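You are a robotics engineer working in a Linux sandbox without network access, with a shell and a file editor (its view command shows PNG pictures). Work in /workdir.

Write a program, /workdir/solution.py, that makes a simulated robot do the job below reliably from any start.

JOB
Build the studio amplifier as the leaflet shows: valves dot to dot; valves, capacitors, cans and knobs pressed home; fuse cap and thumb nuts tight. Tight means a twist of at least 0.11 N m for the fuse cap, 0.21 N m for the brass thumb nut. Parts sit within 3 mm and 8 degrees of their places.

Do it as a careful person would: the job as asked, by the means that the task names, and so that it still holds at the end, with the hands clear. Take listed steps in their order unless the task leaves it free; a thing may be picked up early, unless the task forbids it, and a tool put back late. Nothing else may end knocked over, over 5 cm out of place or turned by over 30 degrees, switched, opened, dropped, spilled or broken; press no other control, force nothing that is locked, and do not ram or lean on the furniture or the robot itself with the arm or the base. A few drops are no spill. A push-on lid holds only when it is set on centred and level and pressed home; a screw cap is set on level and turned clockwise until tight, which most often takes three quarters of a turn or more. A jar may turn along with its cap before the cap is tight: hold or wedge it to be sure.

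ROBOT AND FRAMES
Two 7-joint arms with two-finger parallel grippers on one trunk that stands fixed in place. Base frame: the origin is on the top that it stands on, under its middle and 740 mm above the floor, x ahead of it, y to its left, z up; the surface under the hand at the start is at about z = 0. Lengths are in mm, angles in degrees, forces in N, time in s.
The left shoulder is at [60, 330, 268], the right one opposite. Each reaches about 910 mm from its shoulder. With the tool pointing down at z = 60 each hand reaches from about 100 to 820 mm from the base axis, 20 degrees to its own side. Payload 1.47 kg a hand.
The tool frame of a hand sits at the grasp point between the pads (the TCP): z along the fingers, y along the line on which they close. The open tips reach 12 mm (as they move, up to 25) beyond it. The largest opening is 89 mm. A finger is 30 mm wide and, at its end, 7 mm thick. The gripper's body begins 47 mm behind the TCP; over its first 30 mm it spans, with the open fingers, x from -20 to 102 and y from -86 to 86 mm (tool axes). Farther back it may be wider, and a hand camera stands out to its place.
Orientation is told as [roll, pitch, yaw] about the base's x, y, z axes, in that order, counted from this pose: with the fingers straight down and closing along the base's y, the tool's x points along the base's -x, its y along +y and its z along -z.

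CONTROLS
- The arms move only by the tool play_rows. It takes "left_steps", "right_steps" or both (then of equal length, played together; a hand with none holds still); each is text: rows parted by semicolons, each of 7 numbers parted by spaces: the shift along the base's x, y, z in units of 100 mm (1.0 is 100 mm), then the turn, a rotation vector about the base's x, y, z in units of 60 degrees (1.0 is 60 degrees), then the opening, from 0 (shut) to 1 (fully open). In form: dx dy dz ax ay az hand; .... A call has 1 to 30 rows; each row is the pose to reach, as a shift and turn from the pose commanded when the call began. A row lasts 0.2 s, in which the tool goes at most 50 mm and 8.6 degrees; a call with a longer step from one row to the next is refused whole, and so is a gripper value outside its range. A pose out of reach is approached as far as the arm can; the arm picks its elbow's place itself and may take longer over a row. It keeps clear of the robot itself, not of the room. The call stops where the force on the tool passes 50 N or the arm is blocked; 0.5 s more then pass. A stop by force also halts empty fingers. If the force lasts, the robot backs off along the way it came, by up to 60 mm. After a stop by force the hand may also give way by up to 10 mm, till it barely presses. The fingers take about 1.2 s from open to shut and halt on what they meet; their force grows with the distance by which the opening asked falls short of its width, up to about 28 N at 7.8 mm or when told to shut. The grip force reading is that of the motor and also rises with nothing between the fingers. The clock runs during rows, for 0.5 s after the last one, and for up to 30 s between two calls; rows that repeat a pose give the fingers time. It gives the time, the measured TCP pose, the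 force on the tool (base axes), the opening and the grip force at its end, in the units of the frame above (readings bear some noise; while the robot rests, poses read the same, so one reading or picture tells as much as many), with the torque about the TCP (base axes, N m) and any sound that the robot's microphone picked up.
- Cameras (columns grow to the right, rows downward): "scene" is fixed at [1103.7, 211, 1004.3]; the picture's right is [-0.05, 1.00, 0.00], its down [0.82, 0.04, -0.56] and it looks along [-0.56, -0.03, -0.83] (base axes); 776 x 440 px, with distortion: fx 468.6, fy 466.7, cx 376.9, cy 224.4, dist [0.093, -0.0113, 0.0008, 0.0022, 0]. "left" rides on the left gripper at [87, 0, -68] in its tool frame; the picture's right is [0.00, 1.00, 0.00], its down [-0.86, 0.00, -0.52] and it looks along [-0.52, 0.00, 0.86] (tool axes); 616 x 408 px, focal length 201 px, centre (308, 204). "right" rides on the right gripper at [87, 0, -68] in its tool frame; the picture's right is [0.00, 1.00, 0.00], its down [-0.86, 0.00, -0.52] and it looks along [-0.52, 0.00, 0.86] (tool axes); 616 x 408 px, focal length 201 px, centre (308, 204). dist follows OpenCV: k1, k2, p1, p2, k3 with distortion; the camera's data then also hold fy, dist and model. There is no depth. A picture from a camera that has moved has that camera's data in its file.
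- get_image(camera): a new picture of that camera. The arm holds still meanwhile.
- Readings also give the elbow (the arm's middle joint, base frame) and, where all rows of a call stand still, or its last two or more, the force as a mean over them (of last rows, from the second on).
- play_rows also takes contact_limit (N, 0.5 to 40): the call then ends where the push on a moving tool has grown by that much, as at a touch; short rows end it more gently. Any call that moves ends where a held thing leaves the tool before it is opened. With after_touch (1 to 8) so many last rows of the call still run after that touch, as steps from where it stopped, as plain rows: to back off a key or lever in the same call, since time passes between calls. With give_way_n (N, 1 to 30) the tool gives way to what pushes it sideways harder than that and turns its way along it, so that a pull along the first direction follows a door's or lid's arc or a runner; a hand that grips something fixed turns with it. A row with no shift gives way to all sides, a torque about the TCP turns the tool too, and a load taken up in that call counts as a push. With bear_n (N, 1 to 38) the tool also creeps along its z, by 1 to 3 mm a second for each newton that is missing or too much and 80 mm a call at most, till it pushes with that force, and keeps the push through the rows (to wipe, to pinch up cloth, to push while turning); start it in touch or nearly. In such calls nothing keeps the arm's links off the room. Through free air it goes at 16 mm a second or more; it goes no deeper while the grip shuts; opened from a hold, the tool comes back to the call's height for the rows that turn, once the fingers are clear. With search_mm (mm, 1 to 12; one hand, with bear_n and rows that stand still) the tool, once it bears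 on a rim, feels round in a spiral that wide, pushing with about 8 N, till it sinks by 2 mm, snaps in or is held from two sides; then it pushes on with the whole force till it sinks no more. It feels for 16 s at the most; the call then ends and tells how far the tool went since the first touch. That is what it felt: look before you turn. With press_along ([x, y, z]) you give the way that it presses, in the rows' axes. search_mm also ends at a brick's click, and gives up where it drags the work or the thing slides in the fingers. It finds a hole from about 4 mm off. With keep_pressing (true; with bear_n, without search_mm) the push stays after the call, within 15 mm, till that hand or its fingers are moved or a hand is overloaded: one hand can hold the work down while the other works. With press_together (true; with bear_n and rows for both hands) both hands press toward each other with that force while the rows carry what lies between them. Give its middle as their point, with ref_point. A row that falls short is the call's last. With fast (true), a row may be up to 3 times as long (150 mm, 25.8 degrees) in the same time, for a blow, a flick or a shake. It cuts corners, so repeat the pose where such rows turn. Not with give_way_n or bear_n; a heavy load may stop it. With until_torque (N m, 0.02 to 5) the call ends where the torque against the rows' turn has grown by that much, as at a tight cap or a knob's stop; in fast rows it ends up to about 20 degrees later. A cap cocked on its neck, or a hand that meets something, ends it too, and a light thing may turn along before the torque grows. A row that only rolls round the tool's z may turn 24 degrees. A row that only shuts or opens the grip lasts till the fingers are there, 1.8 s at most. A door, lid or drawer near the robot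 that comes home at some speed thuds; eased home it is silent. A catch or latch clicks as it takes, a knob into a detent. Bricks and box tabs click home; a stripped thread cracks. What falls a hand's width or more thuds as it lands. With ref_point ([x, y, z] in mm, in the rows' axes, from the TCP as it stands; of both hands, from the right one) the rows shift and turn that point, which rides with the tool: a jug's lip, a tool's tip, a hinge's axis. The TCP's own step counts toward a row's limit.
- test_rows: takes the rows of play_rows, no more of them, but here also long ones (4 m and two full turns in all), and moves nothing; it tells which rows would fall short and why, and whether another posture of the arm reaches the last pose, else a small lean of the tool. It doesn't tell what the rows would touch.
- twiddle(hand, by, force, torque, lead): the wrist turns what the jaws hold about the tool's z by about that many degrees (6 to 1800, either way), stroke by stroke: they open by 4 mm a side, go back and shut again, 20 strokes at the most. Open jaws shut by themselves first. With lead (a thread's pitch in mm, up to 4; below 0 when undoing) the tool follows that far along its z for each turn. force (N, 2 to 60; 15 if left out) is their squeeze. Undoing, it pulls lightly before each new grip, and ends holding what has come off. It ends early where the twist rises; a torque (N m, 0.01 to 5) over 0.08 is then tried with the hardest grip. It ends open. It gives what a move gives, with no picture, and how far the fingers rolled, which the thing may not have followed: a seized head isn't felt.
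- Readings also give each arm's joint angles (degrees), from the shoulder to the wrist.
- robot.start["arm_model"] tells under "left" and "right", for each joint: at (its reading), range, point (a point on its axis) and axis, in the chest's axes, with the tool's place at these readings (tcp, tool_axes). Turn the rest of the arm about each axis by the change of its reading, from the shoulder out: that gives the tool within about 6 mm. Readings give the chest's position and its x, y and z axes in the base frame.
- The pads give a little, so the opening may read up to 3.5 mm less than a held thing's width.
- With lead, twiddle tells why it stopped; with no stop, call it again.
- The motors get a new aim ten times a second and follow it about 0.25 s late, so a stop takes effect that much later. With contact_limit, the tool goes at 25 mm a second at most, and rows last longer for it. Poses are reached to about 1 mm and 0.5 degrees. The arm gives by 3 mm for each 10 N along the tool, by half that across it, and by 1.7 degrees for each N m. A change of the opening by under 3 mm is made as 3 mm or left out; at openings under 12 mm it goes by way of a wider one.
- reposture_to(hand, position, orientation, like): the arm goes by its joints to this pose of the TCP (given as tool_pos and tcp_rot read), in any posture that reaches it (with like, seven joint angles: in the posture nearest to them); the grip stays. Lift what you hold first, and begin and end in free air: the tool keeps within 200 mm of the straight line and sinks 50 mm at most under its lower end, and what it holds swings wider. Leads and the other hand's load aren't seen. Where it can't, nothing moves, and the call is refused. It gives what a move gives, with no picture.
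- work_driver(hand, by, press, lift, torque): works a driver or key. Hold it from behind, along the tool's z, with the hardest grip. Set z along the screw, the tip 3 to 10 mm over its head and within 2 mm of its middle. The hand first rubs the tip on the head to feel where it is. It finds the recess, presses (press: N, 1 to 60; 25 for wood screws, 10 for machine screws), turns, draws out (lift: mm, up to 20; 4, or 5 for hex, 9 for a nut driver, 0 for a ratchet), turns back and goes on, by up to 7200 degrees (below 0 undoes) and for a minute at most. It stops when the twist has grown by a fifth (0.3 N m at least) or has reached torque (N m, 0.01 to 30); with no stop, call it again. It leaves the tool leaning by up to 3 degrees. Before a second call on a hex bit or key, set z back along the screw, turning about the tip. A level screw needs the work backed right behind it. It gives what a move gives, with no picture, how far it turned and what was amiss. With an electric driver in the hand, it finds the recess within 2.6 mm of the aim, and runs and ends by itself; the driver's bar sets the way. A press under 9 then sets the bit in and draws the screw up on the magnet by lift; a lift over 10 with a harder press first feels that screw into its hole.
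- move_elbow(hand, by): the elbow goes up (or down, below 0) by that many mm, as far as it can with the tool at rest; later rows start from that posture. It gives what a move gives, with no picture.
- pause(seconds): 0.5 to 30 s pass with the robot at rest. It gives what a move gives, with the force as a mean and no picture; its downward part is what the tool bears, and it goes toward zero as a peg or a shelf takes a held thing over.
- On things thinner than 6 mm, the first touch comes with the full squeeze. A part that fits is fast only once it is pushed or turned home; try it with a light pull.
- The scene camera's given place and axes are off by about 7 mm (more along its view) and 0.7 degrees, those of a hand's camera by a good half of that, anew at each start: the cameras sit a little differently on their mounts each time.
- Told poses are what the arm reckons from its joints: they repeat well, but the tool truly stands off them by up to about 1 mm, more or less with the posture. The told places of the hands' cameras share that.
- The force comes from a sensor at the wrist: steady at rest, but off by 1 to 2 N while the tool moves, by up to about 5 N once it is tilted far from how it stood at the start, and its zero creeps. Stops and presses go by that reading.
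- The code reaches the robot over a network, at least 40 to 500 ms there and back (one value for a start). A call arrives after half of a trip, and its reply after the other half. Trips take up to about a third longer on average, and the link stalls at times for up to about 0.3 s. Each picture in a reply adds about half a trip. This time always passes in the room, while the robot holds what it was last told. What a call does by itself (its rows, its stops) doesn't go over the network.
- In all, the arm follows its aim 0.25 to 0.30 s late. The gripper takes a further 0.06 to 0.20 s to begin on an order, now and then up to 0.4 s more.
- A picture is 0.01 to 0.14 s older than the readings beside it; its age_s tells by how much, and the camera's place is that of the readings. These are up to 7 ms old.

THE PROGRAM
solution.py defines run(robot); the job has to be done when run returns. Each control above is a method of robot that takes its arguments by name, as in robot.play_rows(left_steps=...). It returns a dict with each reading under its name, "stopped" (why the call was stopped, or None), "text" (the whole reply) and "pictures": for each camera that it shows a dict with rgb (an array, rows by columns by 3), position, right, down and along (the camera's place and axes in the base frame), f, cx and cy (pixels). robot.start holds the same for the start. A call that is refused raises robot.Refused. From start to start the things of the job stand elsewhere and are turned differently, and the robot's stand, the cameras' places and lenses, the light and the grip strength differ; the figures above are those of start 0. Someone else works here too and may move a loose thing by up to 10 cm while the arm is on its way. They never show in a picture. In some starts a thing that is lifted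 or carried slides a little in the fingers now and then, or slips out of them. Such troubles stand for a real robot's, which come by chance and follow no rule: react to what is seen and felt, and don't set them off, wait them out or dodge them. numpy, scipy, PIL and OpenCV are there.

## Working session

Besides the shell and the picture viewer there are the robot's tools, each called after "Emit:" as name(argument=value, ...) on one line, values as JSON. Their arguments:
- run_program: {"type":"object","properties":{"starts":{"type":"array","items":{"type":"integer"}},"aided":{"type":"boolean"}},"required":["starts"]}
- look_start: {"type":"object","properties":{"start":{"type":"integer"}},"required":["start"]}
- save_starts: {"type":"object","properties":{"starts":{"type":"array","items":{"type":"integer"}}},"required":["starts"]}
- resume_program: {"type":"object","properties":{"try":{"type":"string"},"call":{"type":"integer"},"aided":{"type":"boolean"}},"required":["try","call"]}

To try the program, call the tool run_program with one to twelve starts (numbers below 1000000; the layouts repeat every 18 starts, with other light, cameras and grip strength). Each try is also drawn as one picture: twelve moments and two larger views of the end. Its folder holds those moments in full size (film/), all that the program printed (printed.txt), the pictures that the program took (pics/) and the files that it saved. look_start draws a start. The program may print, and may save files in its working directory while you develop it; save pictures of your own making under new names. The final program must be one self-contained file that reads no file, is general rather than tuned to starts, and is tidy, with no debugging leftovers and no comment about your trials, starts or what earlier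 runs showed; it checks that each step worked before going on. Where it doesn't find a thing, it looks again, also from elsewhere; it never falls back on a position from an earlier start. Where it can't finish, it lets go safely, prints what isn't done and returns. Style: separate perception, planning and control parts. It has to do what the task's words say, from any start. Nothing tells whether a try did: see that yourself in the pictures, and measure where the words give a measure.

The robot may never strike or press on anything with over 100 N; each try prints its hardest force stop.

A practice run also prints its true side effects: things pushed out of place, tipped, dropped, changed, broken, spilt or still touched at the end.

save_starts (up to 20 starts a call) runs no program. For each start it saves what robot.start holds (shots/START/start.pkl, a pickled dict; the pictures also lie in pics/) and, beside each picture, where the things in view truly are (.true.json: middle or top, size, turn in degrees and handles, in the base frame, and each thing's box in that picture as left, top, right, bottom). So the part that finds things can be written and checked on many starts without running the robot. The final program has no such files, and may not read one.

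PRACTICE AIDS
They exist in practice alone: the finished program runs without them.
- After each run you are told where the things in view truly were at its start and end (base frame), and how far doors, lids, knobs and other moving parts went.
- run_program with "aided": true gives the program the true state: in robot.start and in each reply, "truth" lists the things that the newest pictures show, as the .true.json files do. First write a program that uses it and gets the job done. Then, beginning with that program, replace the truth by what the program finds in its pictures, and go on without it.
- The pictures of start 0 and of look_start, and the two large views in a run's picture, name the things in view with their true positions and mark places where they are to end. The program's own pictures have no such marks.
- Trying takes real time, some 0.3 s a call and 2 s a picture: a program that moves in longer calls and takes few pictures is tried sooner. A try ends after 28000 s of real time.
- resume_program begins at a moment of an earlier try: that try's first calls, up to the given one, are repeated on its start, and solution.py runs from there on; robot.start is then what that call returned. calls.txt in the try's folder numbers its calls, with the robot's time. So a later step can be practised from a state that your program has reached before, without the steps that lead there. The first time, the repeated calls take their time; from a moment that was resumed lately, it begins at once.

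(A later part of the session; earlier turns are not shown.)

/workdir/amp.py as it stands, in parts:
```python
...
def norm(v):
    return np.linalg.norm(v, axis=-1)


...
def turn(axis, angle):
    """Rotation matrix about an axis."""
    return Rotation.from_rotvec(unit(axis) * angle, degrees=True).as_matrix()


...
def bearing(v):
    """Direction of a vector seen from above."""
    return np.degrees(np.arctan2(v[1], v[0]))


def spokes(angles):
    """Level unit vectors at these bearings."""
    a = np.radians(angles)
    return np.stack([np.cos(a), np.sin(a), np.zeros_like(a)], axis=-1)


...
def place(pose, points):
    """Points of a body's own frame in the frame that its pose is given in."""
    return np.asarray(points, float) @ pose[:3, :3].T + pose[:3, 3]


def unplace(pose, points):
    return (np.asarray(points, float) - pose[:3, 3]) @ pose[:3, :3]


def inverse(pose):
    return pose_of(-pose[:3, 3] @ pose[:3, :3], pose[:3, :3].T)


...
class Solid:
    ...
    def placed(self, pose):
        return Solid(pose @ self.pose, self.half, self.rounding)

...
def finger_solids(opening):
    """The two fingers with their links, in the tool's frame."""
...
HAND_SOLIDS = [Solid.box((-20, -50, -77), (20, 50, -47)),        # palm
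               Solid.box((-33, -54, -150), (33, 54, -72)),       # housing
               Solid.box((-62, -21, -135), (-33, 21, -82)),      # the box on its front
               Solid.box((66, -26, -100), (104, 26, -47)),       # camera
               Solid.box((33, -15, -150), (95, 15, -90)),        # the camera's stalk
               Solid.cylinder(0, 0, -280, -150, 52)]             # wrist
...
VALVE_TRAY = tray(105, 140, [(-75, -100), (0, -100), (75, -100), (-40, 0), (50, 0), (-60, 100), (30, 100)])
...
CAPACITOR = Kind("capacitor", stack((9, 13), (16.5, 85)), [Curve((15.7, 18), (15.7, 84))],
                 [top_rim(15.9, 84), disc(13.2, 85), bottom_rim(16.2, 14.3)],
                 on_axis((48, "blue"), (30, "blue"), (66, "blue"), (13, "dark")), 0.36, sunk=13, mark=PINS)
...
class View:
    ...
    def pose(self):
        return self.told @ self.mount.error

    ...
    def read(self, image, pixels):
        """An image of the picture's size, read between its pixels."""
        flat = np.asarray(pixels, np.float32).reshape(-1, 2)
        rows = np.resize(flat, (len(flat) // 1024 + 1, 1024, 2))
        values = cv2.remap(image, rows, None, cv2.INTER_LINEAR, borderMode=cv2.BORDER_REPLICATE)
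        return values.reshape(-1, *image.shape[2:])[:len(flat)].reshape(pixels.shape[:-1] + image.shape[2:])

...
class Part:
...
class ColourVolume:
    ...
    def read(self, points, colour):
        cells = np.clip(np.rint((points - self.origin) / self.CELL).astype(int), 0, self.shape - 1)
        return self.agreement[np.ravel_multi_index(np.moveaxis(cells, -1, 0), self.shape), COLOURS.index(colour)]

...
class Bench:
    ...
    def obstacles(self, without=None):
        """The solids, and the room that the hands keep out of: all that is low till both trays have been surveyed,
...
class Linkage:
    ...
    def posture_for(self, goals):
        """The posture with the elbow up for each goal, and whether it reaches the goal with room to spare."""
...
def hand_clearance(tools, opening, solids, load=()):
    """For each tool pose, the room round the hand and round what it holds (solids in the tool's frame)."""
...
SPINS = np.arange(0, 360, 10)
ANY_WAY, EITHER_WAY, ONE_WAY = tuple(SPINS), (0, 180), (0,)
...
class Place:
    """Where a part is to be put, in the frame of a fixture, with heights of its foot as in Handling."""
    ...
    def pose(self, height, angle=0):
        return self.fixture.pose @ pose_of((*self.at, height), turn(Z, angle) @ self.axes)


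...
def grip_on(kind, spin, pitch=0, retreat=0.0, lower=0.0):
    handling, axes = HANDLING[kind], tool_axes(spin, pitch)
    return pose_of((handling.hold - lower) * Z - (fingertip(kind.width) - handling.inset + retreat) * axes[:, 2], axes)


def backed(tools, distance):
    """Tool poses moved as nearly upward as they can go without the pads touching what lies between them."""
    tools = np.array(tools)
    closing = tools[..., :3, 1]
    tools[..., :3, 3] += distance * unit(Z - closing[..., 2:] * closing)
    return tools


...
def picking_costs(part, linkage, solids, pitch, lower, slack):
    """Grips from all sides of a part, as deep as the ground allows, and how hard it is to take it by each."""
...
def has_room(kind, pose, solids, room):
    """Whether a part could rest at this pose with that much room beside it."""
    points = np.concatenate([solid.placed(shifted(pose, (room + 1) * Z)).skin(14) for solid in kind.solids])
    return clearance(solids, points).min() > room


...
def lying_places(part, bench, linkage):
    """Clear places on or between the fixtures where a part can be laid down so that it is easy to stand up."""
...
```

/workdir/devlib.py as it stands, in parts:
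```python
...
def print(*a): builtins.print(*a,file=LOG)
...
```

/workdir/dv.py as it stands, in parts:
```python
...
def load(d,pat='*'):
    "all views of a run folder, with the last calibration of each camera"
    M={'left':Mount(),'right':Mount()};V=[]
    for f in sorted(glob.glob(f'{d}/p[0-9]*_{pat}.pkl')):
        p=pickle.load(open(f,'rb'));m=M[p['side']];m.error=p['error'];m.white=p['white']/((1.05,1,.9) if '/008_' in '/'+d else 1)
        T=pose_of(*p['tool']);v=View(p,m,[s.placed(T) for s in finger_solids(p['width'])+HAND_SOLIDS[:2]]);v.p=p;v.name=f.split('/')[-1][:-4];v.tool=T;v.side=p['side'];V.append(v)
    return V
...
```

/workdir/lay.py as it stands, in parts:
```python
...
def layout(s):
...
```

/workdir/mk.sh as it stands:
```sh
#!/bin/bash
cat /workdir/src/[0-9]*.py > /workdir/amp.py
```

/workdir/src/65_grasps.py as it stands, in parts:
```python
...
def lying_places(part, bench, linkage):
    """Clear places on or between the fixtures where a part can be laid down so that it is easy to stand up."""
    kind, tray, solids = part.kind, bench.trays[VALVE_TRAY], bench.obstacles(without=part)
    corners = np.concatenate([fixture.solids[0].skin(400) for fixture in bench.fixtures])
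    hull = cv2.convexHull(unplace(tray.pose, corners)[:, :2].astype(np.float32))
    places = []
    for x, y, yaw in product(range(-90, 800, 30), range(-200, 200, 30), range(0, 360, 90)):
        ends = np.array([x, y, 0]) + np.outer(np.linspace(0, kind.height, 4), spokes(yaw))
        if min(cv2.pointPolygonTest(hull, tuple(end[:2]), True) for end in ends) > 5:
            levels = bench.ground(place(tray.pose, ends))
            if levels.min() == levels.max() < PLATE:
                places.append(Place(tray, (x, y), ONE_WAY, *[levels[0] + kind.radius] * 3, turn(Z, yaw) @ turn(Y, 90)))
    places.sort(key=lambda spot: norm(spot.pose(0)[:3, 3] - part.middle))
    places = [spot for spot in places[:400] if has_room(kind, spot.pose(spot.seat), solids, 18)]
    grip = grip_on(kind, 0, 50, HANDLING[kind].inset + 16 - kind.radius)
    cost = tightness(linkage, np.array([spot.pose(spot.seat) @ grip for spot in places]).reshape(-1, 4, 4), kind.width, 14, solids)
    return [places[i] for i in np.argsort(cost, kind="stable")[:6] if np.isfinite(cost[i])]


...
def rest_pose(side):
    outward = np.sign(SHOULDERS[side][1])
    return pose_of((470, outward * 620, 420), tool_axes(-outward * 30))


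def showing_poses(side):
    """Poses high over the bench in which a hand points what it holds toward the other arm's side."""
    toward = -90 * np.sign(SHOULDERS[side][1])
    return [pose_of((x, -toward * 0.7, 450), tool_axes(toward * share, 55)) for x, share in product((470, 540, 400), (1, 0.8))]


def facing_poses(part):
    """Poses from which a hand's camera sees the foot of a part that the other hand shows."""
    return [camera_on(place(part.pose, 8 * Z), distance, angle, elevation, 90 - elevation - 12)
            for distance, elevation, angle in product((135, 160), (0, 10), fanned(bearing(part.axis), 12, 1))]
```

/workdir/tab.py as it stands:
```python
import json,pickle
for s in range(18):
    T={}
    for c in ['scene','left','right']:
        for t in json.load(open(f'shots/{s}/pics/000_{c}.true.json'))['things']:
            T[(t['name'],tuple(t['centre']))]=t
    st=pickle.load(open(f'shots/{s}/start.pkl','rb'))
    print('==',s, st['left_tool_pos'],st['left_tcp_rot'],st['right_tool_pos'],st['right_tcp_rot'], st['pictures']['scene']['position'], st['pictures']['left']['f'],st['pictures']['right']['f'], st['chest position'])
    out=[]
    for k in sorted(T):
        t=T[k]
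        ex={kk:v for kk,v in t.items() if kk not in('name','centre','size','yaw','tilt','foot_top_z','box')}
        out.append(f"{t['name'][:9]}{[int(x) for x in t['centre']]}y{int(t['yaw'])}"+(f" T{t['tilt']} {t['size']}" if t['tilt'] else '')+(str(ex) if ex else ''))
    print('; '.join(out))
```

```bash
cd /workdir; cat > t.py <<'E'
from lay import *
b,L,st=layout(13);K=CAPACITOR;p=[p for p in b.loose if p.kind is K and not p.upright][0]
sol=b.obstacles(p);tr=b.trays[VALVE_TRAY]
print(unplace(tr.pose,place(p.pose,[(0,0,0),(0,0,85)])))
for q in b.loose:
    if norm(q.middle-p.middle)<250: print(q.kind.name,unplace(tr.pose,q.middle),q.axis)
for pitch in(30,50,70,90):
  for spin in (0,10,20,30,-10,-20,-30,180,170,160,190,200):
    o=[]
    for ret in(0,6,12,16,18,20):
        T=p.pose@grip_on(K,spin,pitch,ret)
        if T[2,2]>-.3: continue
        o.append('%.1f/%.1f'%(hand_clearance([T],K.width,sol)[0],hand_clearance([T],K.width+7,sol)[0]))
    if o: print(pitch,spin,L['right'].posture_for([T])[1],o)
E
python t.py; python tab.py 13 2>&1 | head -30
```

```text
[[ 112.61 -178.93   16.  ]
 [  28.9  -164.17   16.  ]]
capacitor [  70.75 -171.55   16.  ] [-0.8 -0.6  0. ]
capacitor [-40.    0.   49.5] [0. 0. 1.]
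driver valve [-75.33 -99.94  46.  ] [0. 0. 1.]
driver valve [ -74.62 -160.82   40.  ] [0. 0. 1.]
output valve [49.87  0.4  64.5 ] [0. 0. 1.]
30 0 [False] ['-14.0/-14.0', '-18.4/-18.4', '-22.7/-22.7', '-25.5/-25.5', '-26.8/-26.8', '-28.2/-28.2']
30 10 [False] ['-22.8/-22.8', '-27.9/-27.9', '-32.9/-32.9', '-36.2/-36.2', '-37.8/-37.8', '-39.5/-39.5']
30 20 [False] ['-28.0/-28.0', '-33.3/-33.3', '-38.6/-38.6', '-42.1/-42.1', '-43.9/-43.9', '-45.6/-45.6']
30 30 [False] ['-31.2/-31.2', '-36.6/-36.6', '-41.9/-41.9', '-45.5/-45.5', '-47.3/-47.3', '-49.0/-49.0']
30 -10 [False] ['-12.0/-12.0', '-14.7/-14.7', '-11.9/-11.9', '-12.3/-12.3', '-13.9/-13.9', '-14.9/-14.9']
30 -20 [ True] ['-11.8/-12.7', '-9.4/-9.9', '-11.3/-11.3', '-11.5/-11.5', '-12.3/-12.3', '-11.4/-11.4']
30 -30 [ True] ['-15.3/-16.8', '-12.7/-14.2', '-10.1/-11.6', '-11.0/-11.0', '-12.3/-12.3', '-13.1/-13.1']
50 0 [False] ['-12.3/-12.3', '-11.2/-11.2', '-12.3/-12.3', '-11.2/-11.2', '-11.7/-11.7', '-12.2/-12.2']
50 10 [False] ['-14.6/-14.6', '-13.0/-13.0', '-14.3/-14.3', '-12.7/-12.7', '-13.7/-13.7', '-14.5/-14.5']
50 20 [False] ['-12.6/-13.4', '-11.8/-11.8', '-11.8/-11.8', '-12.2/-12.2', '-11.4/-11.4', '-11.8/-11.8']
50 30 [ True] ['-14.7/-16.1', '-14.1/-14.1', '-12.0/-12.0', '-14.1/-14.1', '-13.7/-13.7', '-12.7/-12.7']
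50 -10 [ True] ['-12.9/-12.9', '-12.1/-12.1', '-12.7/-12.7', '-11.9/-11.9', '-12.6/-12.6', '-12.9/-12.9']
50 -20 [ True] ['-15.5/-15.5', '-13.3/-13.3', '-15.0/-15.0', '-12.9/-12.9', '-14.2/-14.2', '-15.3/-15.3']
50 -30 [ True] ['-15.6/-16.1', '-12.6/-12.6', '-15.7/-15.7', '-13.1/-13.1', '-13.4/-13.4', '-14.8/-14.8']
70 0 [False] ['-4.2/-6.6', '-3.5/-6.7', '-1.6/-2.1', '1.2/-2.3', '1.1/-2.1', '1.0/-2.2']
70 10 [False] ['-7.9/-8.0', '-3.9/-6.4', '-3.8/-6.7', '-2.9/-3.0', '-1.0/-2.5', '0.6/-3.0']
70 20 [False] ['-11.0/-11.7', '-5.7/-6.5', '-5.3/-6.7', '-4.5/-7.9', '-5.2/-6.9', '-4.4/-5.1']
70 30 [ True] ['-13.2/-14.5', '-8.8/-10.1', '-6.0/-7.9', '-6.6/-9.1', '-6.2/-7.8', '-5.5/-8.8']
70 -10 [False] ['-7.9/-8.0', '-2.4/-3.3', '0.6/-2.7', '1.0/-2.3', '1.2/-2.0', '1.4/-0.1']
70 -20 [ True] ['-11.0/-11.7', '-5.7/-6.4', '-0.4/-2.6', '1.2/0.9', '2.0/2.7', '3.5/4.5']
70 -30 [ True] ['-13.2/-14.5', '-8.3/-9.6', '-3.4/-4.7', '-0.2/-1.5', '1.4/0.2', '3.1/1.8']
90 0 [ True] ['-3.5/-7.0', '-2.0/-2.1', '1.4/-2.1', '1.4/-2.1', '1.4/-1.4', '1.4/0.6']
90 10 [ True] ['-3.8/-6.8', '-3.5/-7.0', '-1.1/-2.1', '0.7/-2.2', '0.4/-2.1', '1.0/-2.5']
90 20 [ True] ['-7.1/-7.7', '-4.6/-6.6', '-4.5/-6.9', '-2.5/-3.1', '-0.6/-3.4', '-0.6/-3.3']
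90 30 [ True] ['-9.6/-10.8', '-5.7/-7.1', '-5.9/-7.1', '-5.7/-9.0', '-6.1/-7.4', '-4.4/-5.6']
90 -10 [ True] ['-3.8/-4.3', '0.0/-3.3', '1.0/-2.2', '1.7/1.3', '2.9/3.2', '4.7/5.2']
90 -20 [ True] ['-7.1/-7.7', '-1.4/-3.6', '1.5/2.0', '4.9/5.8', '6.8/7.7', '8.8/9.6']
90 -30 [ True] ['-9.6/-10.8', '-4.4/-5.6', '0.8/-0.4', '4.3/3.0', '6.0/4.7', '7.7/6.5']
== 0 [488.5, 374.6, 291.6] [0.0, 0.0, 0.0] [380.0, -94.9, 339.5] [0.0, 0.0, 0.0] [1103.7  211.  1004.3] 200.9 200.9 [-0.1, -0.2, 268.0]
amplifier[400, 138, 92]y45; can capac[155, -146, 50]y42; can capac[251, -193, 50]y42; cartridge[774, 350, 24]y37; driver va[318, -242, 40]y-63; driver va[366, -188, 40]y150; fluted kn[677, 189, 29]y37; fluted kn[725, 225, 29]y37; fluted kn[772, 261, 29]y37; fuse cap[820, 298, 33]y37; output va[73, -85, 65]y42; output va[222, -85, 65]y42; rectifier[92, 63, 54]y133; shield ca[613, 323, 57]y37; shield ca[693, 383, 57]y37; valve gua[615, 420, 31]y37
== 1 [383.4, 258.7, 285.7] [0.0, 0.0, -0.1] [388.3, -54.0, 281.9] [0.0, -0.1, 0.0] [1141.   -94.1  878.9] 200.9 200.9 [0.0, 0.0, 268.0]
amplifier[414, 121, 92]y51; can capac[175, -146, 50]y44; can capac[409, -207, 16]y-133 T91 [33.0, 33.0, 85.0]; cartridge[784, 372, 24]y37; driver va[279, -269, 40]y30; driver va[327, -232, 40]y72; fluted kn[686, 211, 29]y37; fluted kn[734, 247, 29]y37; fluted kn[782, 283, 29]y37; fuse cap[830, 319, 33]y37; output va[90, -89, 65]y44; output va[239, -83, 65]y44; rectifier[156, 132, 54]y-87; shield ca[623, 345, 57]y37; shield ca[703, 405, 57]y37; valve gua[624, 442, 31]y37
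== 2 [413.5, 289.7, 305.1] [0.0, 0.0, 0.0] [384.5, -73.5, 359.5] [0.1, -0.1, 0.1] [  479.3 -1012.    877.4] 200.9 200.9 [-0.1, -0.0, 268.0]
amplifier[400, 138, 92]y45; can capac[180, -145, 50]y45; can capac[279, -187, 50]y45; cartridge[809, 255, 19]y51; driver va[287, -261, 40]y143; driver va[332, -217, 40]y90; fluted kn[656, 226, 29]y38; fluted kn[703, 263, 29]y38; fluted kn[750, 300, 29]y38; fuse cap[798, 336, 33]y38; output va[95, -88, 65]y45; output va[244, -81, 65]y45; rectifier[130, 77, 54]y-34; shield ca[590, 359, 57]y38; shield ca[669, 420, 57]y38; valve gua[591, 456, 31]y38
== 3 [353.4, 298.7, 370.9] [0.0, 0.0, 0.0] [382.9, -83.1, 333.8] [0.0, -0.1, 0.0] [1281.8  411.9  717.9] 200.9 200.9 [-0.1, -0.1, 268.0]
amplifier[400, 138, 92]y45; can capac[177, -139, 50]y44; can capac[322, -278, 16]y-134 T91 [33.0, 33.0, 85.0]; cartridge[730, 402, 24]y54; driver va[349, -204, 40]y14; driver va[398, -79, 14]y-52 T92 [29.0, 29.0, 80.0]; fluted kn[683, 219, 29]y54; fluted kn[718, 268, 29]y54; fluted kn[754, 316, 29]y54; fuse cap[789, 365, 33]y54; output va[94, -80, 65]y44; output va[242, -76, 65]y44; rectifier[114, 91, 54]y116; shield ca[583, 329, 57]y54; shield ca[642, 410, 57]y54; valve gua[557, 423, 31]y54
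== 4 [445.3, 389.7, 306.9] [0.0, 0.0, 0.0] [382.1, -87.2, 376.6] [0.1, 0.0, -0.2] [1164.     7.7  779.9] 200.9 200.9 [0.0, -0.2, 268.1]
amplifier[400, 138, 92]y45; can capac[166, -159, 50]y45; can capac[370, -178, 16]y134 T90 [33.0, 33.0, 85.0]; cartridge[708, 161, 19]y56; driver va[326, -76, 40]y-146; driver va[443, -92, 14]y-33 T92 [29.0, 29.0, 80.0]; fluted kn[650, 207, 29]y47; fluted kn[691, 251, 29]y47; fluted kn[732, 295, 29]y47; fuse cap[773, 339, 33]y47; output va[81, -103, 65]y45; output va[230, -96, 65]y45; rectifier[90, 69, 18]y47 T90 [36.0, 36.0, 107.0]; shield ca[565, 327, 57]y47; shield ca[633, 401, 57]y47; valve gua[549, 424, 31]y47
== 5 [336.7, 317.6, 375.4] [0.0, -0.1, -0.1] [462.2, -32.1, 334.2] [0.1, -0.1, -0.1] [1271.1  140.7  718.1] 200.9 200.9 [0.0, 0.1, 267.9]
amplifier[400, 138, 92]y45; can capac[164, -132, 50]y41; can capac[310, -249, 16]y-49 T90 [33.0, 33.0, 85.0]; cartridge[735, 396, 24]y43; driver va[316, -133, 46]y41; driver va[372, -182, 40]y51; fluted kn[655, 225, 29]y43; fluted kn[699, 266, 29]y43; fluted kn[743, 307, 29]y43; fuse cap[787, 348, 33]y43; output va[84, -70, 65]y41; output va[232, -73, 65]y41; rectifier[100, 80, 54]y77; shield ca[578, 352, 57]y43; shield ca[651, 420, 57]y43; valve gua[569, 449, 31]y43
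== 6 [276.5, 667.0, 365.1] [-0.1, 0.0, 0.0] [380.1, -92.5, 343.4] [-0.1, 0.0, 0.0] [1192.8  210.2  825.4] 200.9 200.9 [0.1, -0.0, 268.0]
amplifier[400, 138, 92]y45; can capac[172, -133, 50]y45; can capac[271, -175, 50]y45; cartridge[771, 371, 24]y31; driver va[293, -300, 14]y-133 T92 [29.0, 29.0, 80.0]; driver va[334, -223, 40]y-141; fluted kn[656, 222, 29]y31; fluted kn[708, 253, 29]y31; fluted kn[760, 283, 29]y31; fuse cap[811, 314, 33]y31; output va[87, -77, 65]y45; output va[235, -69, 65]y45; rectifier[169, 140, 54]y-173; shield ca[608, 362, 57]y31; shield ca[694, 413, 57]y31; valve gua[621, 459, 31]y31
== 7 [274.8, 667.1, 330.1] [-0.1, 0.0, -0.1] [386.5, -62.4, 305.5] [0.0, 0.0, 0.0] [1157.4  513.1  794.1] 200.9 200.9 [0.1, -0.0, 268.0]
amplifier[400, 138, 92]y45; can capac[182, -139, 50]y42; can capac[303, -299, 16]y-138 T91 [33.0, 33.0, 85.0]; cartridge[763, 399, 24]y40; driver va[223, -237, 46]y42; driver va[334, -136, 46]y42; fluted kn[675, 233, 29]y40; fluted kn[721, 271, 29]y40; fluted kn[766, 310, 29]y40; fuse cap[812, 349, 33]y40; output va[100, -78, 65]y42; output va[249, -79, 65]y42; rectifier[126, 94, 54]y-35; shield ca[604, 362, 57]y40; shield ca[680, 427, 57]y40; valve gua[600, 460, 31]y40
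== 8 [347.5, 304.8, 371.7] [0.0, 0.0, -0.1] [462.0, -26.3, 291.5] [0.0, 0.0, 0.0] [1228.7  269.4  799.4] 200.9 200.9 [0.1, 0.0, 268.1]
amplifier[400, 138, 92]y45; can capac[180, -145, 50]y45; can capac[279, -187, 50]y45; cartridge[809, 273, 19]y89; driver va[226, -240, 46]y45; driver va[308, -251, 40]y23; fluted kn[720, 224, 29]y57; fluted kn[753, 274, 29]y57; fluted kn[786, 324, 29]y57; fuse cap[819, 375, 33]y57; output va[95, -88, 65]y45; output va[244, -81, 65]y45; rectifier[120, 25, 54]y-133; shield ca[615, 328, 57]y57; shield ca[670, 412, 57]y57; valve gua[583, 421, 31]y57
== 9 [278.6, 665.5, 377.0] [-0.1, -0.1, 0.0] [387.3, -59.2, 335.4] [0.0, 0.0, 0.0] [ 548.8 -779.1 1163.4] 200.9 200.9 [-0.2, -0.1, 268.1]
amplifier[400, 138, 92]y45; can capac[175, -131, 50]y42; can capac[300, -266, 16]y115 T90 [33.0, 33.0, 85.0]; cartridge[779, 384, 24]y44; driver va[347, -202, 40]y-14; driver va[387, -153, 40]y-135; fluted kn[701, 212, 29]y44; fluted kn[744, 254, 29]y44; fluted kn[788, 295, 29]y44; fuse cap[831, 337, 33]y44; output va[93, -71, 65]y42; output va[242, -71, 65]y42; rectifier[151, 104, 54]y70; shield ca[622, 338, 57]y44; shield ca[695, 407, 57]y44; valve gua[613, 435, 31]y44
== 10 [366.5, 283.2, 340.9] [0.0, 0.0, 0.0] [453.4, -93.0, 277.8] [0.0, 0.0, 0.0] [1331.9  175.9  758.1] 200.9 200.9 [-0.1, -0.0, 268.0]
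amplifier[400, 138, 92]y45; can capac[168, -153, 50]y47; can capac[268, -11, 37]y-68 T34 [33.0, 33.0, 85.0]; cartridge[755, 369, 24]y33; driver va[330, -231, 40]y142; driver va[358, -190, 40]y49; fluted kn[645, 216, 29]y33; fluted kn[696, 248, 29]y33; fluted kn[747, 280, 29]y33; fuse cap[797, 313, 33]y33; output va[81, -99, 65]y47; output va[230, -88, 65]y47; rectifier[121, 87, 54]y-113; shield ca[593, 354, 57]y33; shield ca[677, 408, 57]y33; valve gua[602, 451, 31]y33
== 11 [319.9, 225.4, 378.7] [0.0, -0.1, 0.0] [541.7, -85.6, 278.0] [0.0, -0.1, -0.1] [1213.8  559.4 1198.2] 200.9 200.9 [0.2, 0.1, 267.7]
amplifier[400, 138, 92]y45; can capac[180, -145, 50]y45; can capac[279, -187, 50]y45; cartridge[746, 358, 24]y41; driver va[226, -240, 46]y45; driver va[332, -134, 46]y45; fluted kn[659, 190, 29]y41; fluted kn[705, 230, 29]y41; fluted kn[750, 269, 29]y41; fuse cap[795, 308, 33]y41; output va[244, -81, 65]y45; output va[358, -202, 59]y-146; rectifier[123, 81, 54]y-143; shield ca[587, 320, 57]y41; shield ca[663, 385, 57]y41; valve gua[582, 417, 31]y41
== 12 [367.9, 280.9, 328.7] [0.0, 0.1, -0.1] [384.6, -75.1, 373.4] [0.0, 0.0, 0.0] [ 788.9 -858.7 1120.7] 200.9 200.9 [-0.0, -0.1, 268.0]
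amplifier[400, 138, 92]y45; can capac[179, -142, 50]y43; can capac[276, -189, 50]y43; cartridge[792, 366, 24]y44; driver va[221, -240, 46]y43; driver va[372, -236, 14]y-132 T93 [29.0, 29.0, 80.0]; fluted kn[715, 194, 29]y44; fluted kn[758, 236, 29]y44; fluted kn[801, 278, 29]y44; fuse cap[844, 320, 33]y44; output va[96, -83, 65]y43; output va[245, -81, 65]y43; rectifier[82, 66, 18]y45 T90 [36.0, 36.0, 107.0]; shield ca[636, 318, 57]y44; shield ca[707, 388, 57]y44; valve gua[625, 415, 31]y44
== 13 [454.5, 338.1, 334.5] [0.0, 0.0, 0.0] [385.3, -68.8, 341.4] [0.0, 0.1, 0.0] [1254.2  135.8 1224. ] 200.9 200.9 [-0.1, 0.1, 268.1]
amplifier[400, 138, 92]y45; can capac[173, -147, 50]y47; can capac[374, -183, 16]y-53 T90 [33.0, 33.0, 85.0]; cartridge[751, 195, 19]y-171; driver va[222, -241, 46]y47; driver va[267, -282, 40]y171; fluted kn[671, 250, 29]y47; fluted kn[712, 294, 29]y47; fluted kn[753, 338, 29]y47; fuse cap[794, 382, 33]y47; output va[86, -94, 65]y47; output va[234, -81, 65]y47; rectifier[216, 54, 51]y137 T27 [36.0, 36.0, 107.0]; shield ca[585, 371, 57]y47; shield ca[654, 444, 57]y47; valve gua[570, 467, 31]y47
== 14 [446.4, 293.4, 286.6] [0.0, -0.1, 0.0] [386.1, -66.2, 284.8] [0.0, 0.0, -0.1] [1427.8  483.8 1098.3] 200.9 200.9 [0.1, 0.2, 268.0]
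amplifier[400, 138, 92]y45; can capac[178, -144, 50]y46; can capac[278, -185, 50]y46; cartridge[741, 419, 24]y58; driver va[317, -235, 40]y16; driver va[372, -188, 40]y47; fluted kn[706, 234, 29]y58; fluted kn[739, 285, 29]y58; fluted kn[771, 335, 29]y58; fuse cap[803, 386, 33]y58; output va[92, -89, 65]y46; output va[241, -80, 65]y46; rectifier[91, 78, 54]y20; shield ca[600, 337, 57]y58; shield ca[653, 421, 57]y58; valve gua[567, 429, 31]y58
```

```bash
cd /workdir; cat > t.py <<'E'
from lay import *
b,L,st=layout(13);K=CAPACITOR;p=[p for p in b.loose if p.kind is K and not p.upright][0]
sol=b.obstacles(p)
for pitch in(75,90,105,120):
    g,c=picking_costs(p,L['right'],sol,pitch,0,7);print(pitch,[(int(s),round(float(x),1)) for s,x in zip(SPINS,c) if np.isfinite(x)])
print([(q.at,q.seat,bearing(q.axes[:,2])) for q in lying_places(p,b,L['right'])])
T=p.pose@grip_on(K,-20,90,16)
print([hand_clearance(backed([T],r),K.width+7,sol) for r in(0,9,35,65)],L['right'].posture_for(np.concatenate([[T],backed([T],85)])))
E
python t.py
```

```text
75 [(340, 12.3)]
90 [(340, 11.8)]
105 [(340, 12.0)]
120 [(350, 12.3)]
[]
[array([5.8]), array([14.52]), array([27.]), array([27.])] (array([[ 14.1 ,   1.54,   0.  , 151.3 ,  29.92,  39.17, -48.24],
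       [  7.8 ,  -9.1 ,   0.  , 146.  ,  21.34,  55.11, -43.34]]), array([ True,  True]))
```

```bash
cd /workdir; cat > t.py <<'E'
from lay import *
b,L,st=layout(13);K=CAPACITOR;p=[p for p in b.loose if p.kind is K and not p.upright][0]
b.loose=[q for q in b.loose if q is p or q.kind is not K]
sol=b.obstacles(p);tray=b.trays[VALVE_TRAY]
for x,y,yaw in((0,-90,0),(-30,-110,0),(80,-90,180),(30,-50,270),(60,-135,90),(-40,-50,90),(-40,30,270),(-90,0,0),(0,0,180),(60,100,0),(90,100,180)):
  sp=Place(tray,(x,y),ONE_WAY,36.5,36.5,36.5,turn(Z,yaw)@turn(Y,90));o=[]
  for spin,pitch in product((0,180),(50,70)):
    T=sp.pose(36.5)@grip_on(K,spin,pitch if spin==0 else -pitch,15.5);o+=[L['right'].posture_for([T])[1][0].item(),round(hand_clearance([T],K.width+14,sol)[0].item())]
  print(x,y,yaw,has_room(K,sp.pose(36.5),sol,18),o)
E
python t.py
```

```text
0 -90 0 True [False, 8, False, 6, True, -12, True, 6]
-30 -110 0 True [False, 8, False, 12, True, 8, True, 12]
80 -90 180 True [False, -32, False, 12, False, -32, False, -8]
30 -50 270 True [True, 8, True, 12, True, 8, True, 12]
60 -135 90 True [True, -21, True, -9, True, -21, True, -9]
-40 -50 90 True [True, -18, True, -8, True, -27, True, -19]
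-40 30 270 True [True, -11, True, 7, True, -11, True, -8]
-90 0 0 True [False, -21, False, -10, True, -21, True, -10]
0 0 180 True [False, -68, False, -28, False, -68, False, -28]
60 100 0 False [False, -31, False, -10, True, -31, True, -30]
90 100 180 True [True, -18, False, -9, True, -18, False, -19]
```

```bash
cd /workdir; python - <<'E'
p='src/65_grasps.py';s=open(p).read()
s=s.replace("""product(range(-90, 800, 30), range(-200, 200, 30), range(0, 360, 90)):
        ends = np.array([x, y, 0]) + np.outer(np.linspace(0, kind.height, 4), spokes(yaw))""","""product(range(-90, 800, 20), range(-200, 200, 20), range(0, 360, 90)):
        ends = np.array([x, y, 0]) + np.outer(np.linspace(0.2, 0.8, 3) * kind.height, spokes(yaw))""")
s=s.replace("places[:400]","places[:800]")
open(p,'w').write(s)
E
./mk.sh; export OMP_NUM_THREADS=1 OPENBLAS_NUM_THREADS=1; (timeout 550 python lay.py 9 > o1.txt 2>&1 &) ; timeout 550 python lay.py 13 16 > o2.txt 2>&1; sleep 1; cat o1.txt o2.txt
cat > t.py <<'E'
from lay import *
b,L,st=layout(0);sol=b.obstacles()
for s in L:
    o='left' if s=='right' else 'right'
    print(s,L[s].posture_for([rest_pose(s)]),hand_clearance([rest_pose(s)],88,sol))
    for T in showing_poses(s):
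        q,ok=L[s].posture_for([T]);part=Part(CAPACITOR,T@inverse(grip_on(CAPACITOR,0)))
        F=facing_poses(part);q2,ok2=L[o].posture_for(F);hs=[x.placed(T) for x in HAND_SOLIDS+finger_solids(32)]+part.solids
        print(T[:3,3],ok,q.round(),ok2.astype(int),hand_clearance(F,88,sol+hs).round())
E
python t.py
```

```text
9 23s cap>(-50, -40) r s-180 p75 c15 o14 b25 19s | cap>(-75, -100) r s-180 p50 c1 o14 b-48 | cap l s20 p0 c8 o14 b0
13 32s cap>(70, -60) r s-20 p60 c19 o14 b-143 22s | cap>(75, -100) r s0 p50 c2 o14 b-43 | dri l s90 p0 c8 o14 b0 | dri l s70 p0 c9 o14 b0 | rec>(75, -100) r s-30 p20 c20 o14 b64 7s | out r s-150 p0 c8 o14 b0
16 26s [230   0] | dri>(150, -120) r s-180 p90 c19 o14 b38 23s | dri>(75, -100) r s0 p50 c2 o14 b135 | [290  10] | [300  20]
left (array([[-35.29,   8.48,   0.  ,  74.87,  -0.  ,  96.66, 114.71]]), array([ True])) [27.]
[470.  63. 450.] [ True] [[ 11. -12.   0. 110.  56.  76.  89.]] [1 1 1 1 1 1 1 1 1 1 1 1] [27. 27. 27. 27. 27. 27. 27. 27. 27. 27. 27. 27.]
[470.  63. 450.] [ True] [[ 18. -22.   0. 122.  54.  55. 103.]] [1 1 1 1 1 1 1 1 1 1 1 1] [27. 27. 27. 27. 27. 27. 27. 27. 27. 27. 27. 27.]
[540.  63. 450.] [ True] [[ 9.  1.  0. 96. 56. 78. 89.]] [1 1 1 1 1 1 1 1 1 1 1 1] [27. 27. 27. 27. 27. 27. 27. 27. 27. 27. 27. 27.]
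[540.  63. 450.] [ True] [[ 15.  -9.   0. 110.  55.  57. 101.]] [1 1 1 1 1 0 1 1 0 1 1 0] [27. 27. 27. 27. 27. 27. 27. 27. 27. 27. 27. 27.]
[400.  63. 450.] [ True] [[ 13. -25.   0. 122.  56.  75.  92.]] [1 1 1 1 1 1 1 1 1 1 1 1] [27. 27. 27. 27. 27. 27. 27. 27. 27. 27. 27. 27.]
[400.  63. 450.] [ True] [[ 22. -36.   0. 133.  51.  54. 109.]] [1 1 1 1 1 1 1 1 1 1 1 1] [27. 27. 27. 27. 27. 27. 27. 27. 27. 27. 27. 27.]
right (array([[-35.25,   8.45,   0.  ,  74.88,   0.  ,  96.66, 114.76]]), array([ True])) [27.]
[470. -63. 450.] [ True] [[ 11. -12.   0. 110.  56.  76.  89.]] [1 1 1 1 1 1 1 1 1 1 1 1] [27. 27. 27. 27. 27. 27. 27. 27. 27. 27. 27. 27.]
[470. -63. 450.] [ True] [[ 18. -22.   0. 122.  54.  55. 103.]] [1 1 1 1 1 1 1 1 1 1 1 1] [27. 27. 27. 27. 27. 27. 27. 27. 27. 27. 27. 27.]
[540. -63. 450.] [ True] [[ 9.  1.  0. 96. 56. 78. 89.]] [1 1 1 1 1 1 1 1 1 1 1 1] [27. 27. 27. 27. 27. 27. 27. 27. 27. 27. 27. 27.]
[540. -63. 450.] [ True] [[ 15.  -9.   0. 110.  55.  57. 101.]] [1 1 1 1 0 1 1 0 1 1 0 1] [27. 27. 27. 27. 27. 27. 27. 27. 27. 27. 27. 27.]
[400. -63. 450.] [ True] [[ 14. -25.   0. 122.  56.  75.  92.]] [1 1 1 1 1 1 1 1 1 1 1 1] [27. 27. 27. 27. 27. 27. 27. 27. 27. 27. 27. 27.]
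[400. -63. 450.] [ True] [[ 22. -36.   0. 133.  51.  53. 109.]] [1 1 1 1 1 1 1 1 1 1 1 1] [27. 27. 27. 27. 27. 27. 27. 27. 27. 27. 27. 27.]
```

```bash
cd /workdir; ls runs; grep -h "until_torque\|torque against\|twist" runs/00[4-7]*/log.txt | cut -c1-330 | head -14; echo; grep -h -A1 "search_mm" runs/00[5-7]*/log.txt | cut -c1-420 | head -14; python - <<'E'
import pickle
st=pickle.load(open('shots/0/start.pkl','rb'));print(st['arm_model']['left']['range'],list(st.keys()))
E
```

```text
002_start16
003_start0
004_start0
004_start11
004_start2
005_start0
006_start0
006_start2
006_start4
007_start0
007_start11
007_start2
008_start19
008_start21
008_start22
008_start23
008_start25
008_start28
008_start29
008_start30
008_start31
008_start33
008_start34
008_start35
    TEXT ['fingers rolled: 308.0', 'strokes: 7', 'stopped: the twist at the wrist rose to the torque asked for']
    TEXT ['fingers rolled: 1.0', 'strokes: 2', 'stopped: the twist at the wrist rose to the torque asked for']

[[-175.0, 175.0], [-116.0, 118.0], [-175.0, 175.0], [-3.0, 181.0], [-175.0, 175.0], [-95.0, 178.0], [-175.0, 175.0]] ['stopped', 'text', 'time_s', 'left_tool_pos', 'left_tcp_rot', 'left_contact_force', 'left_wrist_torque', 'left_width', 'left_finger_force', 'left_joint angles', 'left_elbow', 'right_tool_pos', 'right_tcp_rot', 'right_contact_force', 'right_wrist_torque', 'right_width', 'right_finger_force', 'right_joint angles', 'right_elbow', 'chest position', 'chest axes', 'pictures', 'arm_model']
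```

```bash
cd /workdir; cat exp.py | head -90
```

```text
PARK={'left':pose_of((300,620,400),tool_axes(-40)),'right':pose_of((330,-480,380),tool_axes(60))}
def look(h,target,dist,headings,elevs,solids,lean=None,lowest=0):
    c=[camera_on(np.array(target,float),dist,a,e,None if lean is None else lean) for e in elevs for a in headings]
    T=first_free(h.linkage,c,88.8,solids)
    if T is None: log('no view',target);return None
    try: h.travel(T,solids,lowest=lowest)
    except Setback as e: log('SETBACK',e);return None
    return h.view()
def run(robot):
    H={s:Hand(robot,s) for s in('left','right')}
    pickle.dump(robot.start,open('start.pkl','wb'))
    V=[h.view(robot.start['pictures'][s]) for s,h in H.items()]
    sc=View(robot.start['pictures']['scene'],Mount())
    C=spot_chassis(V+[sc]);log('chassis',desc(C))
    high=[BENCH,*STAND,Solid.box((-200,-900,0),(1200,900,195))]
    H['left'].travel(PARK['left'],high,lowest=400)
    rng=np.random.default_rng(int(abs(robot.start['left_tool_pos'][0])*10+robot.start['pictures']['scene']['position'][0]))
    truth=robot.start['truth']
    for s in('right','left'):
        h=H[s];az=bearing(C[:3,3]-SHOULDERS[s]);cal=[];TAG[0]='cal'
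        for k,(a,u) in enumerate(zip((40,110,180,250,320),(0,50,0,-50,0))):
            v=look(h,place(C,(u,0,50)),(300,340,280,340,300)[k],[az+a+d for d in(0,15,-15,30,-30)],[66,74],high,lean=0)
            if v:cal.append(v)
        F=fit_chassis(C,cal,[],10,True);C=F.pose;h.mount.white=white_of(C,cal)
        log('cal',s,desc(C),F.support,F.count,h.mount.error[:3,3],h.mount.white)
        sc.mount.white=white_of(C,[sc])
        fixed=[BENCH,*STAND,*(q.placed(C) for q in CHASSIS_SOLIDS)]
        trays=spot_trays(cal+[sc],fixed[1:]);log('trays',{k:desc(v) for k,v in trays.items()})
        half=VALVE_TRAY if s=='right' else SMALL_TRAY
        T=trays.get(half,pose_of((210,-117,0) if s=='right' else (680,330,0),turn(Z,45)))
        TAG[0]='survey'
        for a,b in((1,1),(1,-1),(-1,-1),(-1,1),(0,0)):
            t=place(T,(a*110,b*140,20));hd=bearing(T[:3,3]-t) if a else bearing(t-SHOULDERS[s])+90
            look(h,t,310,[hd+d for d in(0,30,-30,60,-60,90,-90,120,-120,150,-150,180)],[78,68,58,48],high)
        things=[t for t in truth if 'chassis' not in t['name']]
        sol=fixed+[Solid.box((-half[0],-half[1],0),(*half,20)).placed(T)]+[Solid.cylinder(*t['centre'][:2],0,t['foot_top_z'][1],max(t['size'][:2])/2 if t['tilt']<5 and 'guard' not in t['name'] else 50) for t in things]
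        seen=set()
        for t in things:
            if (t['centre'][0]<520)!=(s=='right'):continue
            if s=='left' and t['name'] in seen and rng.random()<0.7: continue
            seen.add(t['name']);TAG[0]=t['name'].replace(' ','')
            hd=t['yaw']+90+rng.uniform(-40,40)
            c=np.array(t['centre'],float)
            look(h,c,rng.uniform(150,190),[hd+d for d in(0,30,-30,60,-60,90,-90,120,-120,150,-150,180)],[rng.uniform(35,60),55,65,75],sol,lowest=170)
            hd=heading_of(h.pose)+90*rng.choice([-1,1])
            top=t['foot_top_z'][1]
            c=[pose_of((*(c[:2]+rng.normal(0,1.5,2)),top+45),tool_axes(hd+d,l)) for l in (0,-15,15,-25) for d in(0,30,-30,60,-60,90,-90,120,-120,150,-150,180)]
            G=first_free(h.linkage,c,60,sol,10)
            if G is not None:
                try: h.travel(G,sol,opening=60,lowest=150);h.view();h.grip(88.8)
                except Setback as e: log('SETBACK',e)
        try: h.travel(lifted(h.linkage,h.pose,300),sol);h.travel(PARK[s],high,lowest=400)
        except Setback as e: log('SETBACK',e)
```

```bash
cd /workdir; ls runs/007_start0 runs/006_start2; cut -c1-260 runs/007_start0/calls.txt | sed -n '1,3p'; grep -h "until_torque\|search_mm" runs/00[67]*/calls.txt | sed -e 's/steps.\{60,\}\(bear_n\|until_torque\)/steps.. \1/' | cut -c1-220 | head -12; grep -h -i "turn\|stroke\|torque" runs/007_*/log.txt | cut -c1-250 | head -20
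```

```text
runs/006_start2:
calls.txt
film
film.png
log.txt
p_capac0done.pkl
p_capac0grip.pkl
p_capac0held.pkl
p_capac0in.pkl
p_capac0over.pkl
p_capac0pre.pkl
p_capac1done.pkl
p_capac1grip.pkl
p_capac1held.pkl
p_capac1in.pkl
p_capac1over.pkl
p_capac1pre.pkl
p_driver0done.pkl
p_driver0grip.pkl
p_driver0held.pkl
p_driver0in.pkl
p_driver0over.pkl
p_driver0pre.pkl
p_driver1done.pkl
p_driver1grip.pkl
p_driver1held.pkl
p_driver1in.pkl
p_driver1over.pkl
p_driver1pre.pkl
p_out0done.pkl
p_out0grip.pkl
p_out0held.pkl
p_out0in.pkl
p_out0over.pkl
p_out0pre.pkl
p_out1done.pkl
p_out1grip.pkl
p_out1held.pkl
p_out1in.pkl
p_out1over.pkl
p_out1pre.pkl
p_rec2done.pkl
p_rec2grip.pkl
p_rec2held.pkl
p_rec2in.pkl
p_rec2over.pkl
p_rec2pre.pkl
pics
printed.txt
solution.py

runs/007_start0:
calls.txt
film
film.png
log.txt
p_candone.pkl
p_cangrip.pkl
p_canheld.pkl
p_canover.pkl
p_canpre.pkl
p_canside0.pkl
p_canside1.pkl
p_guarddone.pkl
p_guardfar.pkl
p_guardfar2.pkl
p_guardgrip.pkl
p_guardheld.pkl
p_guardover.pkl
p_guardpre.pkl
p_knobdone.pkl
p_knobfar.pkl
p_knobgrip.pkl
p_knobheld.pkl
p_knobover.pkl
p_knobpre.pkl
p_knobside0.pkl
p_knobside1.pkl
p_nutdone.pkl
p_nutgrip.pkl
p_nutheld.pkl
p_nutover.pkl
p_nutpre.pkl
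p_nutside0.pkl
p_nutside1.pkl
pics
printed.txt
solution.py
1 1.8 s play_rows
2 4.1 s reposture_to
3 6.8 s play_rows
turn t=117.4 l p=[471.0 211.5 210.8] r=[0.0 0.1 145.2] F=[-0.2 -0.5 3.5] T=[0.0 0.01 0.0] w=28.5 g=27.5
turn t=126.2 l p=[474.6 209.8 211.6] r=[-0.3 1.0 145.3] F=[7.3 -2.2 2.1] T=[0.01 -0.27 0.04] w=15.3 g=27.5
turn t=135.5 l p=[474.9 209.7 210.6] r=[-0.2 0.2 144.8] F=[-0.1 -0.3 0.0] T=[0.05 -0.03 0.01] w=0.0 g=21.5
turn t=144.3 l p=[475.0 209.5 209.8] r=[-0.1 0.2 144.8] F=[-0.4 -0.4 0.2] T=[0.06 -0.05 0.01] w=0.0 g=20.5
turn t=153.2 l p=[474.9 208.6 208.8] r=[-0.2 0.1 144.7] F=[-0.2 -0.3 0.0] T=[0.05 -0.03 0.01] w=0.0 g=22.2
turn t=162.1 l p=[475.3 208.9 208.1] r=[-0.2 0.0 144.7] F=[-0.1 -0.2 0.1] T=[0.04 -0.01 0.0] w=0.0 g=22.2
turn t=170.8 l p=[475.5 208.5 207.6] r=[-0.2 0.0 144.6] F=[-0.3 -0.4 0.1] T=[0.05 -0.05 0.01] w=0.0 g=20.9
turn t=179.9 l p=[476.0 208.1 207.5] r=[-0.1 0.1 144.4] F=[-0.2 -1.5 3.0] T=[0.0 0.0 0.01] w=0.0 g=22.8
turn t=188.8 l p=[476.2 208.2 207.3] r=[0.0 0.0 144.6] F=[-0.7 -1.0 3.7] T=[0.02 -0.02 0.03] w=0.0 g=22.3
turn t=197.9 l p=[476.5 207.8 207.3] r=[-0.2 0.0 144.4] F=[0.3 -2.0 3.7] T=[0.0 0.01 0.01] w=0.0 g=19.9
turn t=90.0 l p=[546.5 188.0 102.1] r=[0.0 0.2 69.9] F=[-0.7 -2.3 3.7] T=[0.0 0.06 0.01] w=25.6 g=28.2
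turn t=98.2 l p=[546.8 188.7 100.5] r=[0.0 0.1 69.8] F=[3.9 0.6 0.0] T=[0.02 0.04 -0.03] w=25.2 g=27.8
turn t=105.6 l p=[546.8 188.8 99.2] r=[-0.1 0.2 70.0] F=[2.7 -0.7 2.0] T=[0.06 0.11 0.01] w=24.8 g=27.8
turn t=113.6 l p=[546.9 189.2 97.0] r=[-0.3 0.0 69.7] F=[5.0 -0.3 0.7] T=[0.09 0.0 0.01] w=24.4 g=28.5
turn t=121.4 l p=[547.1 189.2 95.4] r=[0.1 -0.1 70.1] F=[4.5 0.0 2.4] T=[-0.08 0.12 0.01] w=24.4 g=28.5
turn t=130.2 l p=[547.0 189.5 93.2] r=[-0.3 0.0 69.8] F=[5.4 1.6 0.4] T=[0.08 0.02 0.02] w=24.8 g=27.7
turn t=138.1 l p=[547.2 189.3 93.0] r=[0.2 -0.3 70.4] F=[4.8 0.4 0.5] T=[0.11 0.1 0.02] w=25.2 g=27.7
turn t=145.3 l p=[546.5 188.3 91.9] r=[-0.3 0.1 110.1] F=[1.8 -2.5 0.8] T=[0.15 -0.01 -0.15] w=25.2 g=27.5
    TEXT ['stopped in row 7 (left hand): the torque grew by the amount asked; the commanded pose is now the measured one']
```

```bash
cd /workdir; grep -n -B3 -A8 "until_torque" runs/007_start2/solution.py | cut -c1-220 | tail -40; grep -n "search_mm" runs/007_start2/solution.py runs/006_start2/solution.py | cut -c1-260; grep -h -A3 "search" runs/00[67]_*/log.txt | cut -c1-330 | head -12
```

```text
181-def screw(s,h,y0,sweep,n,lead,o,tq,tag,**kw):
182-    for k in range(n):
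183-        m=int(np.ceil(sweep/20)); rows=[[0,0,-lead*sweep/360*(i+1)/m/100,0,0,-sweep*(i+1)/m/60,0] for i in range(m)]
184:        r=s.play(h,rows,until_torque=tq,**kw); s.say(h,'turn')
185-        if r['stopped']: break
186-        s.grip(h,o,tag='goto'); s.goto(h,s.pose(h)[0],down(y0)); s.grip(h,0)
187-    s.tr(tag,h);s.tr('amp',h)
188-Dev.screw=screw
189-def run(robot):
190-    d=Dev(robot)
191-    x=robot.start['left_tool_pos'][0]
192-    if abs(x-488.5)<1: left(d)
runs/007_start2/solution.py:146:    s.bear(h,f,search_mm=search); s.pic(h,tag+'in'); s.tr(tag[:3],h)
runs/006_start2/solution.py:146:    s.bear(h,f,search_mm=search); s.pic(h,tag+'in'); s.tr(tag[:3],h)
```

```bash
cd /workdir; grep -n -A7 "def bear" runs/007_start2/solution.py | cut -c1-220; grep -n "\.screw(" runs/007_start2/solution.py | cut -c1-200; grep -h -A1 "^bear\|^touch" runs/006_start2/log.txt runs/007_start0/log.txt| cut -c1-420 | head -24
```

```text
136:def bear(s,h,f,n=3,tag='bear',**kw):
137-    rep=s.play(h,[[0,0,0,0,0,0,s.open[h]]]*n,bear_n=f,**kw); s.say(h,tag); return rep
138-Dev.bear=bear
139-def tr(s,name,cam='scene'):
140-    rep=s.r.get_image(camera=cam)
141-    print('   TRUTH',[(t['centre'],t['yaw'],t['tilt'],t['foot_top_z']) for t in rep['truth'] if name in t['name']])
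142-Dev.tr=tr
143-def fit(s,h,p,R,drop,f=28,tag='',search=4):
219:    d.screw(h,y0,170,10,2,0.48,0.3,'nut')
239:    d.screw(h,y0,140,3,2,0.4,0.2,'cap')
240:    d.screw(h,y0,140,2,0,0.4,0.2,'cap',bear_n=3)
241:    d.screw(h,y0,140,6,2,0.4,0.2,'cap',give_way_n=2)
touch t=16.7 r p=[335.9 172.0 124.0] r=[-0.1 0.0 -44.9] F=[-0.7 -0.2 -0.3] T=[-0.02 0.01 0.0] w=31.9 g=28.3
    TEXT ["stopped in row 5 (right hand): the force on the tool changed by as much as was asked; the commanded pose now lies on the row's line, as far along as the tool got"]
--
bear t=19.9 r p=[335.7 172.1 112.9] r=[-0.4 0.1 -45.0] F=[-0.7 -0.4 0.6] T=[-0.01 -0.03 0.01] w=31.9 g=28.0
    TEXT ['the right tool went since the first touch: [-0.2, -0.1, -11.2]', 'heard: snap', 'stopped in row 3 (right hand): it sank and bears again, or is held from two sides; the commanded pose is now the measured one']
--
touch t=41.2 r p=[375.6 211.7 125.5] r=[0.0 0.2 -25.1] F=[-0.4 0.4 0.0] T=[-0.05 0.01 0.0] w=31.9 g=27.2
    TEXT ["stopped in row 5 (right hand): the force on the tool changed by as much as was asked; the commanded pose now lies on the row's line, as far along as the tool got"]
--
bear t=58.5 r p=[376.1 212.2 125.1] r=[-0.3 0.0 -25.7] F=[0.4 -1.6 7.1] T=[-0.17 -0.11 0.01] w=31.9 g=27.5
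    TEXT ['the right tool went since the first touch: [0.3, 0.4, -0.2]']
--
touch t=79.3 r p=[397.4 41.7 118.7] r=[0.0 0.0 135.7] F=[-0.2 1.0 -0.3] T=[0.06 -0.07 -0.01] w=26.4 g=27.9
    TEXT ["stopped in row 8 (right hand): the force on the tool changed by as much as was asked; the commanded pose now lies on the row's line, as far along as the tool got"]
--
bear t=83.3 r p=[398.1 43.2 105.9] r=[1.3 0.5 135.6] F=[-1.1 -0.4 0.7] T=[0.16 -0.08 -0.01] w=26.4 g=27.6
    TEXT ['the right tool went since the first touch: [0.3, 1.1, -10.2]', 'heard: snap', 'stopped in row 3 (right hand): it sank and bears again, or is held from two sides; the commanded pose is now the measured one']
--
touch t=104.5 r p=[351.8 -3.8 123.1] r=[0.2 -0.2 147.3] F=[-0.6 -0.5 0.8] T=[0.0 -0.04 -0.01] w=26.4 g=28.3
    TEXT ["stopped in row 8 (right hand): the force on the tool changed by as much as was asked; the commanded pose now lies on the row's line, as far along as the tool got"]
--
bear t=121.9 r p=[352.6 -4.7 122.4] r=[-0.4 0.0 146.4] F=[-0.4 1.3 5.7] T=[0.05 -0.06 0.02] w=26.4 g=26.9
    TEXT ['the right tool went since the first touch: [-0.4, -1.6, -0.6]']
--
```

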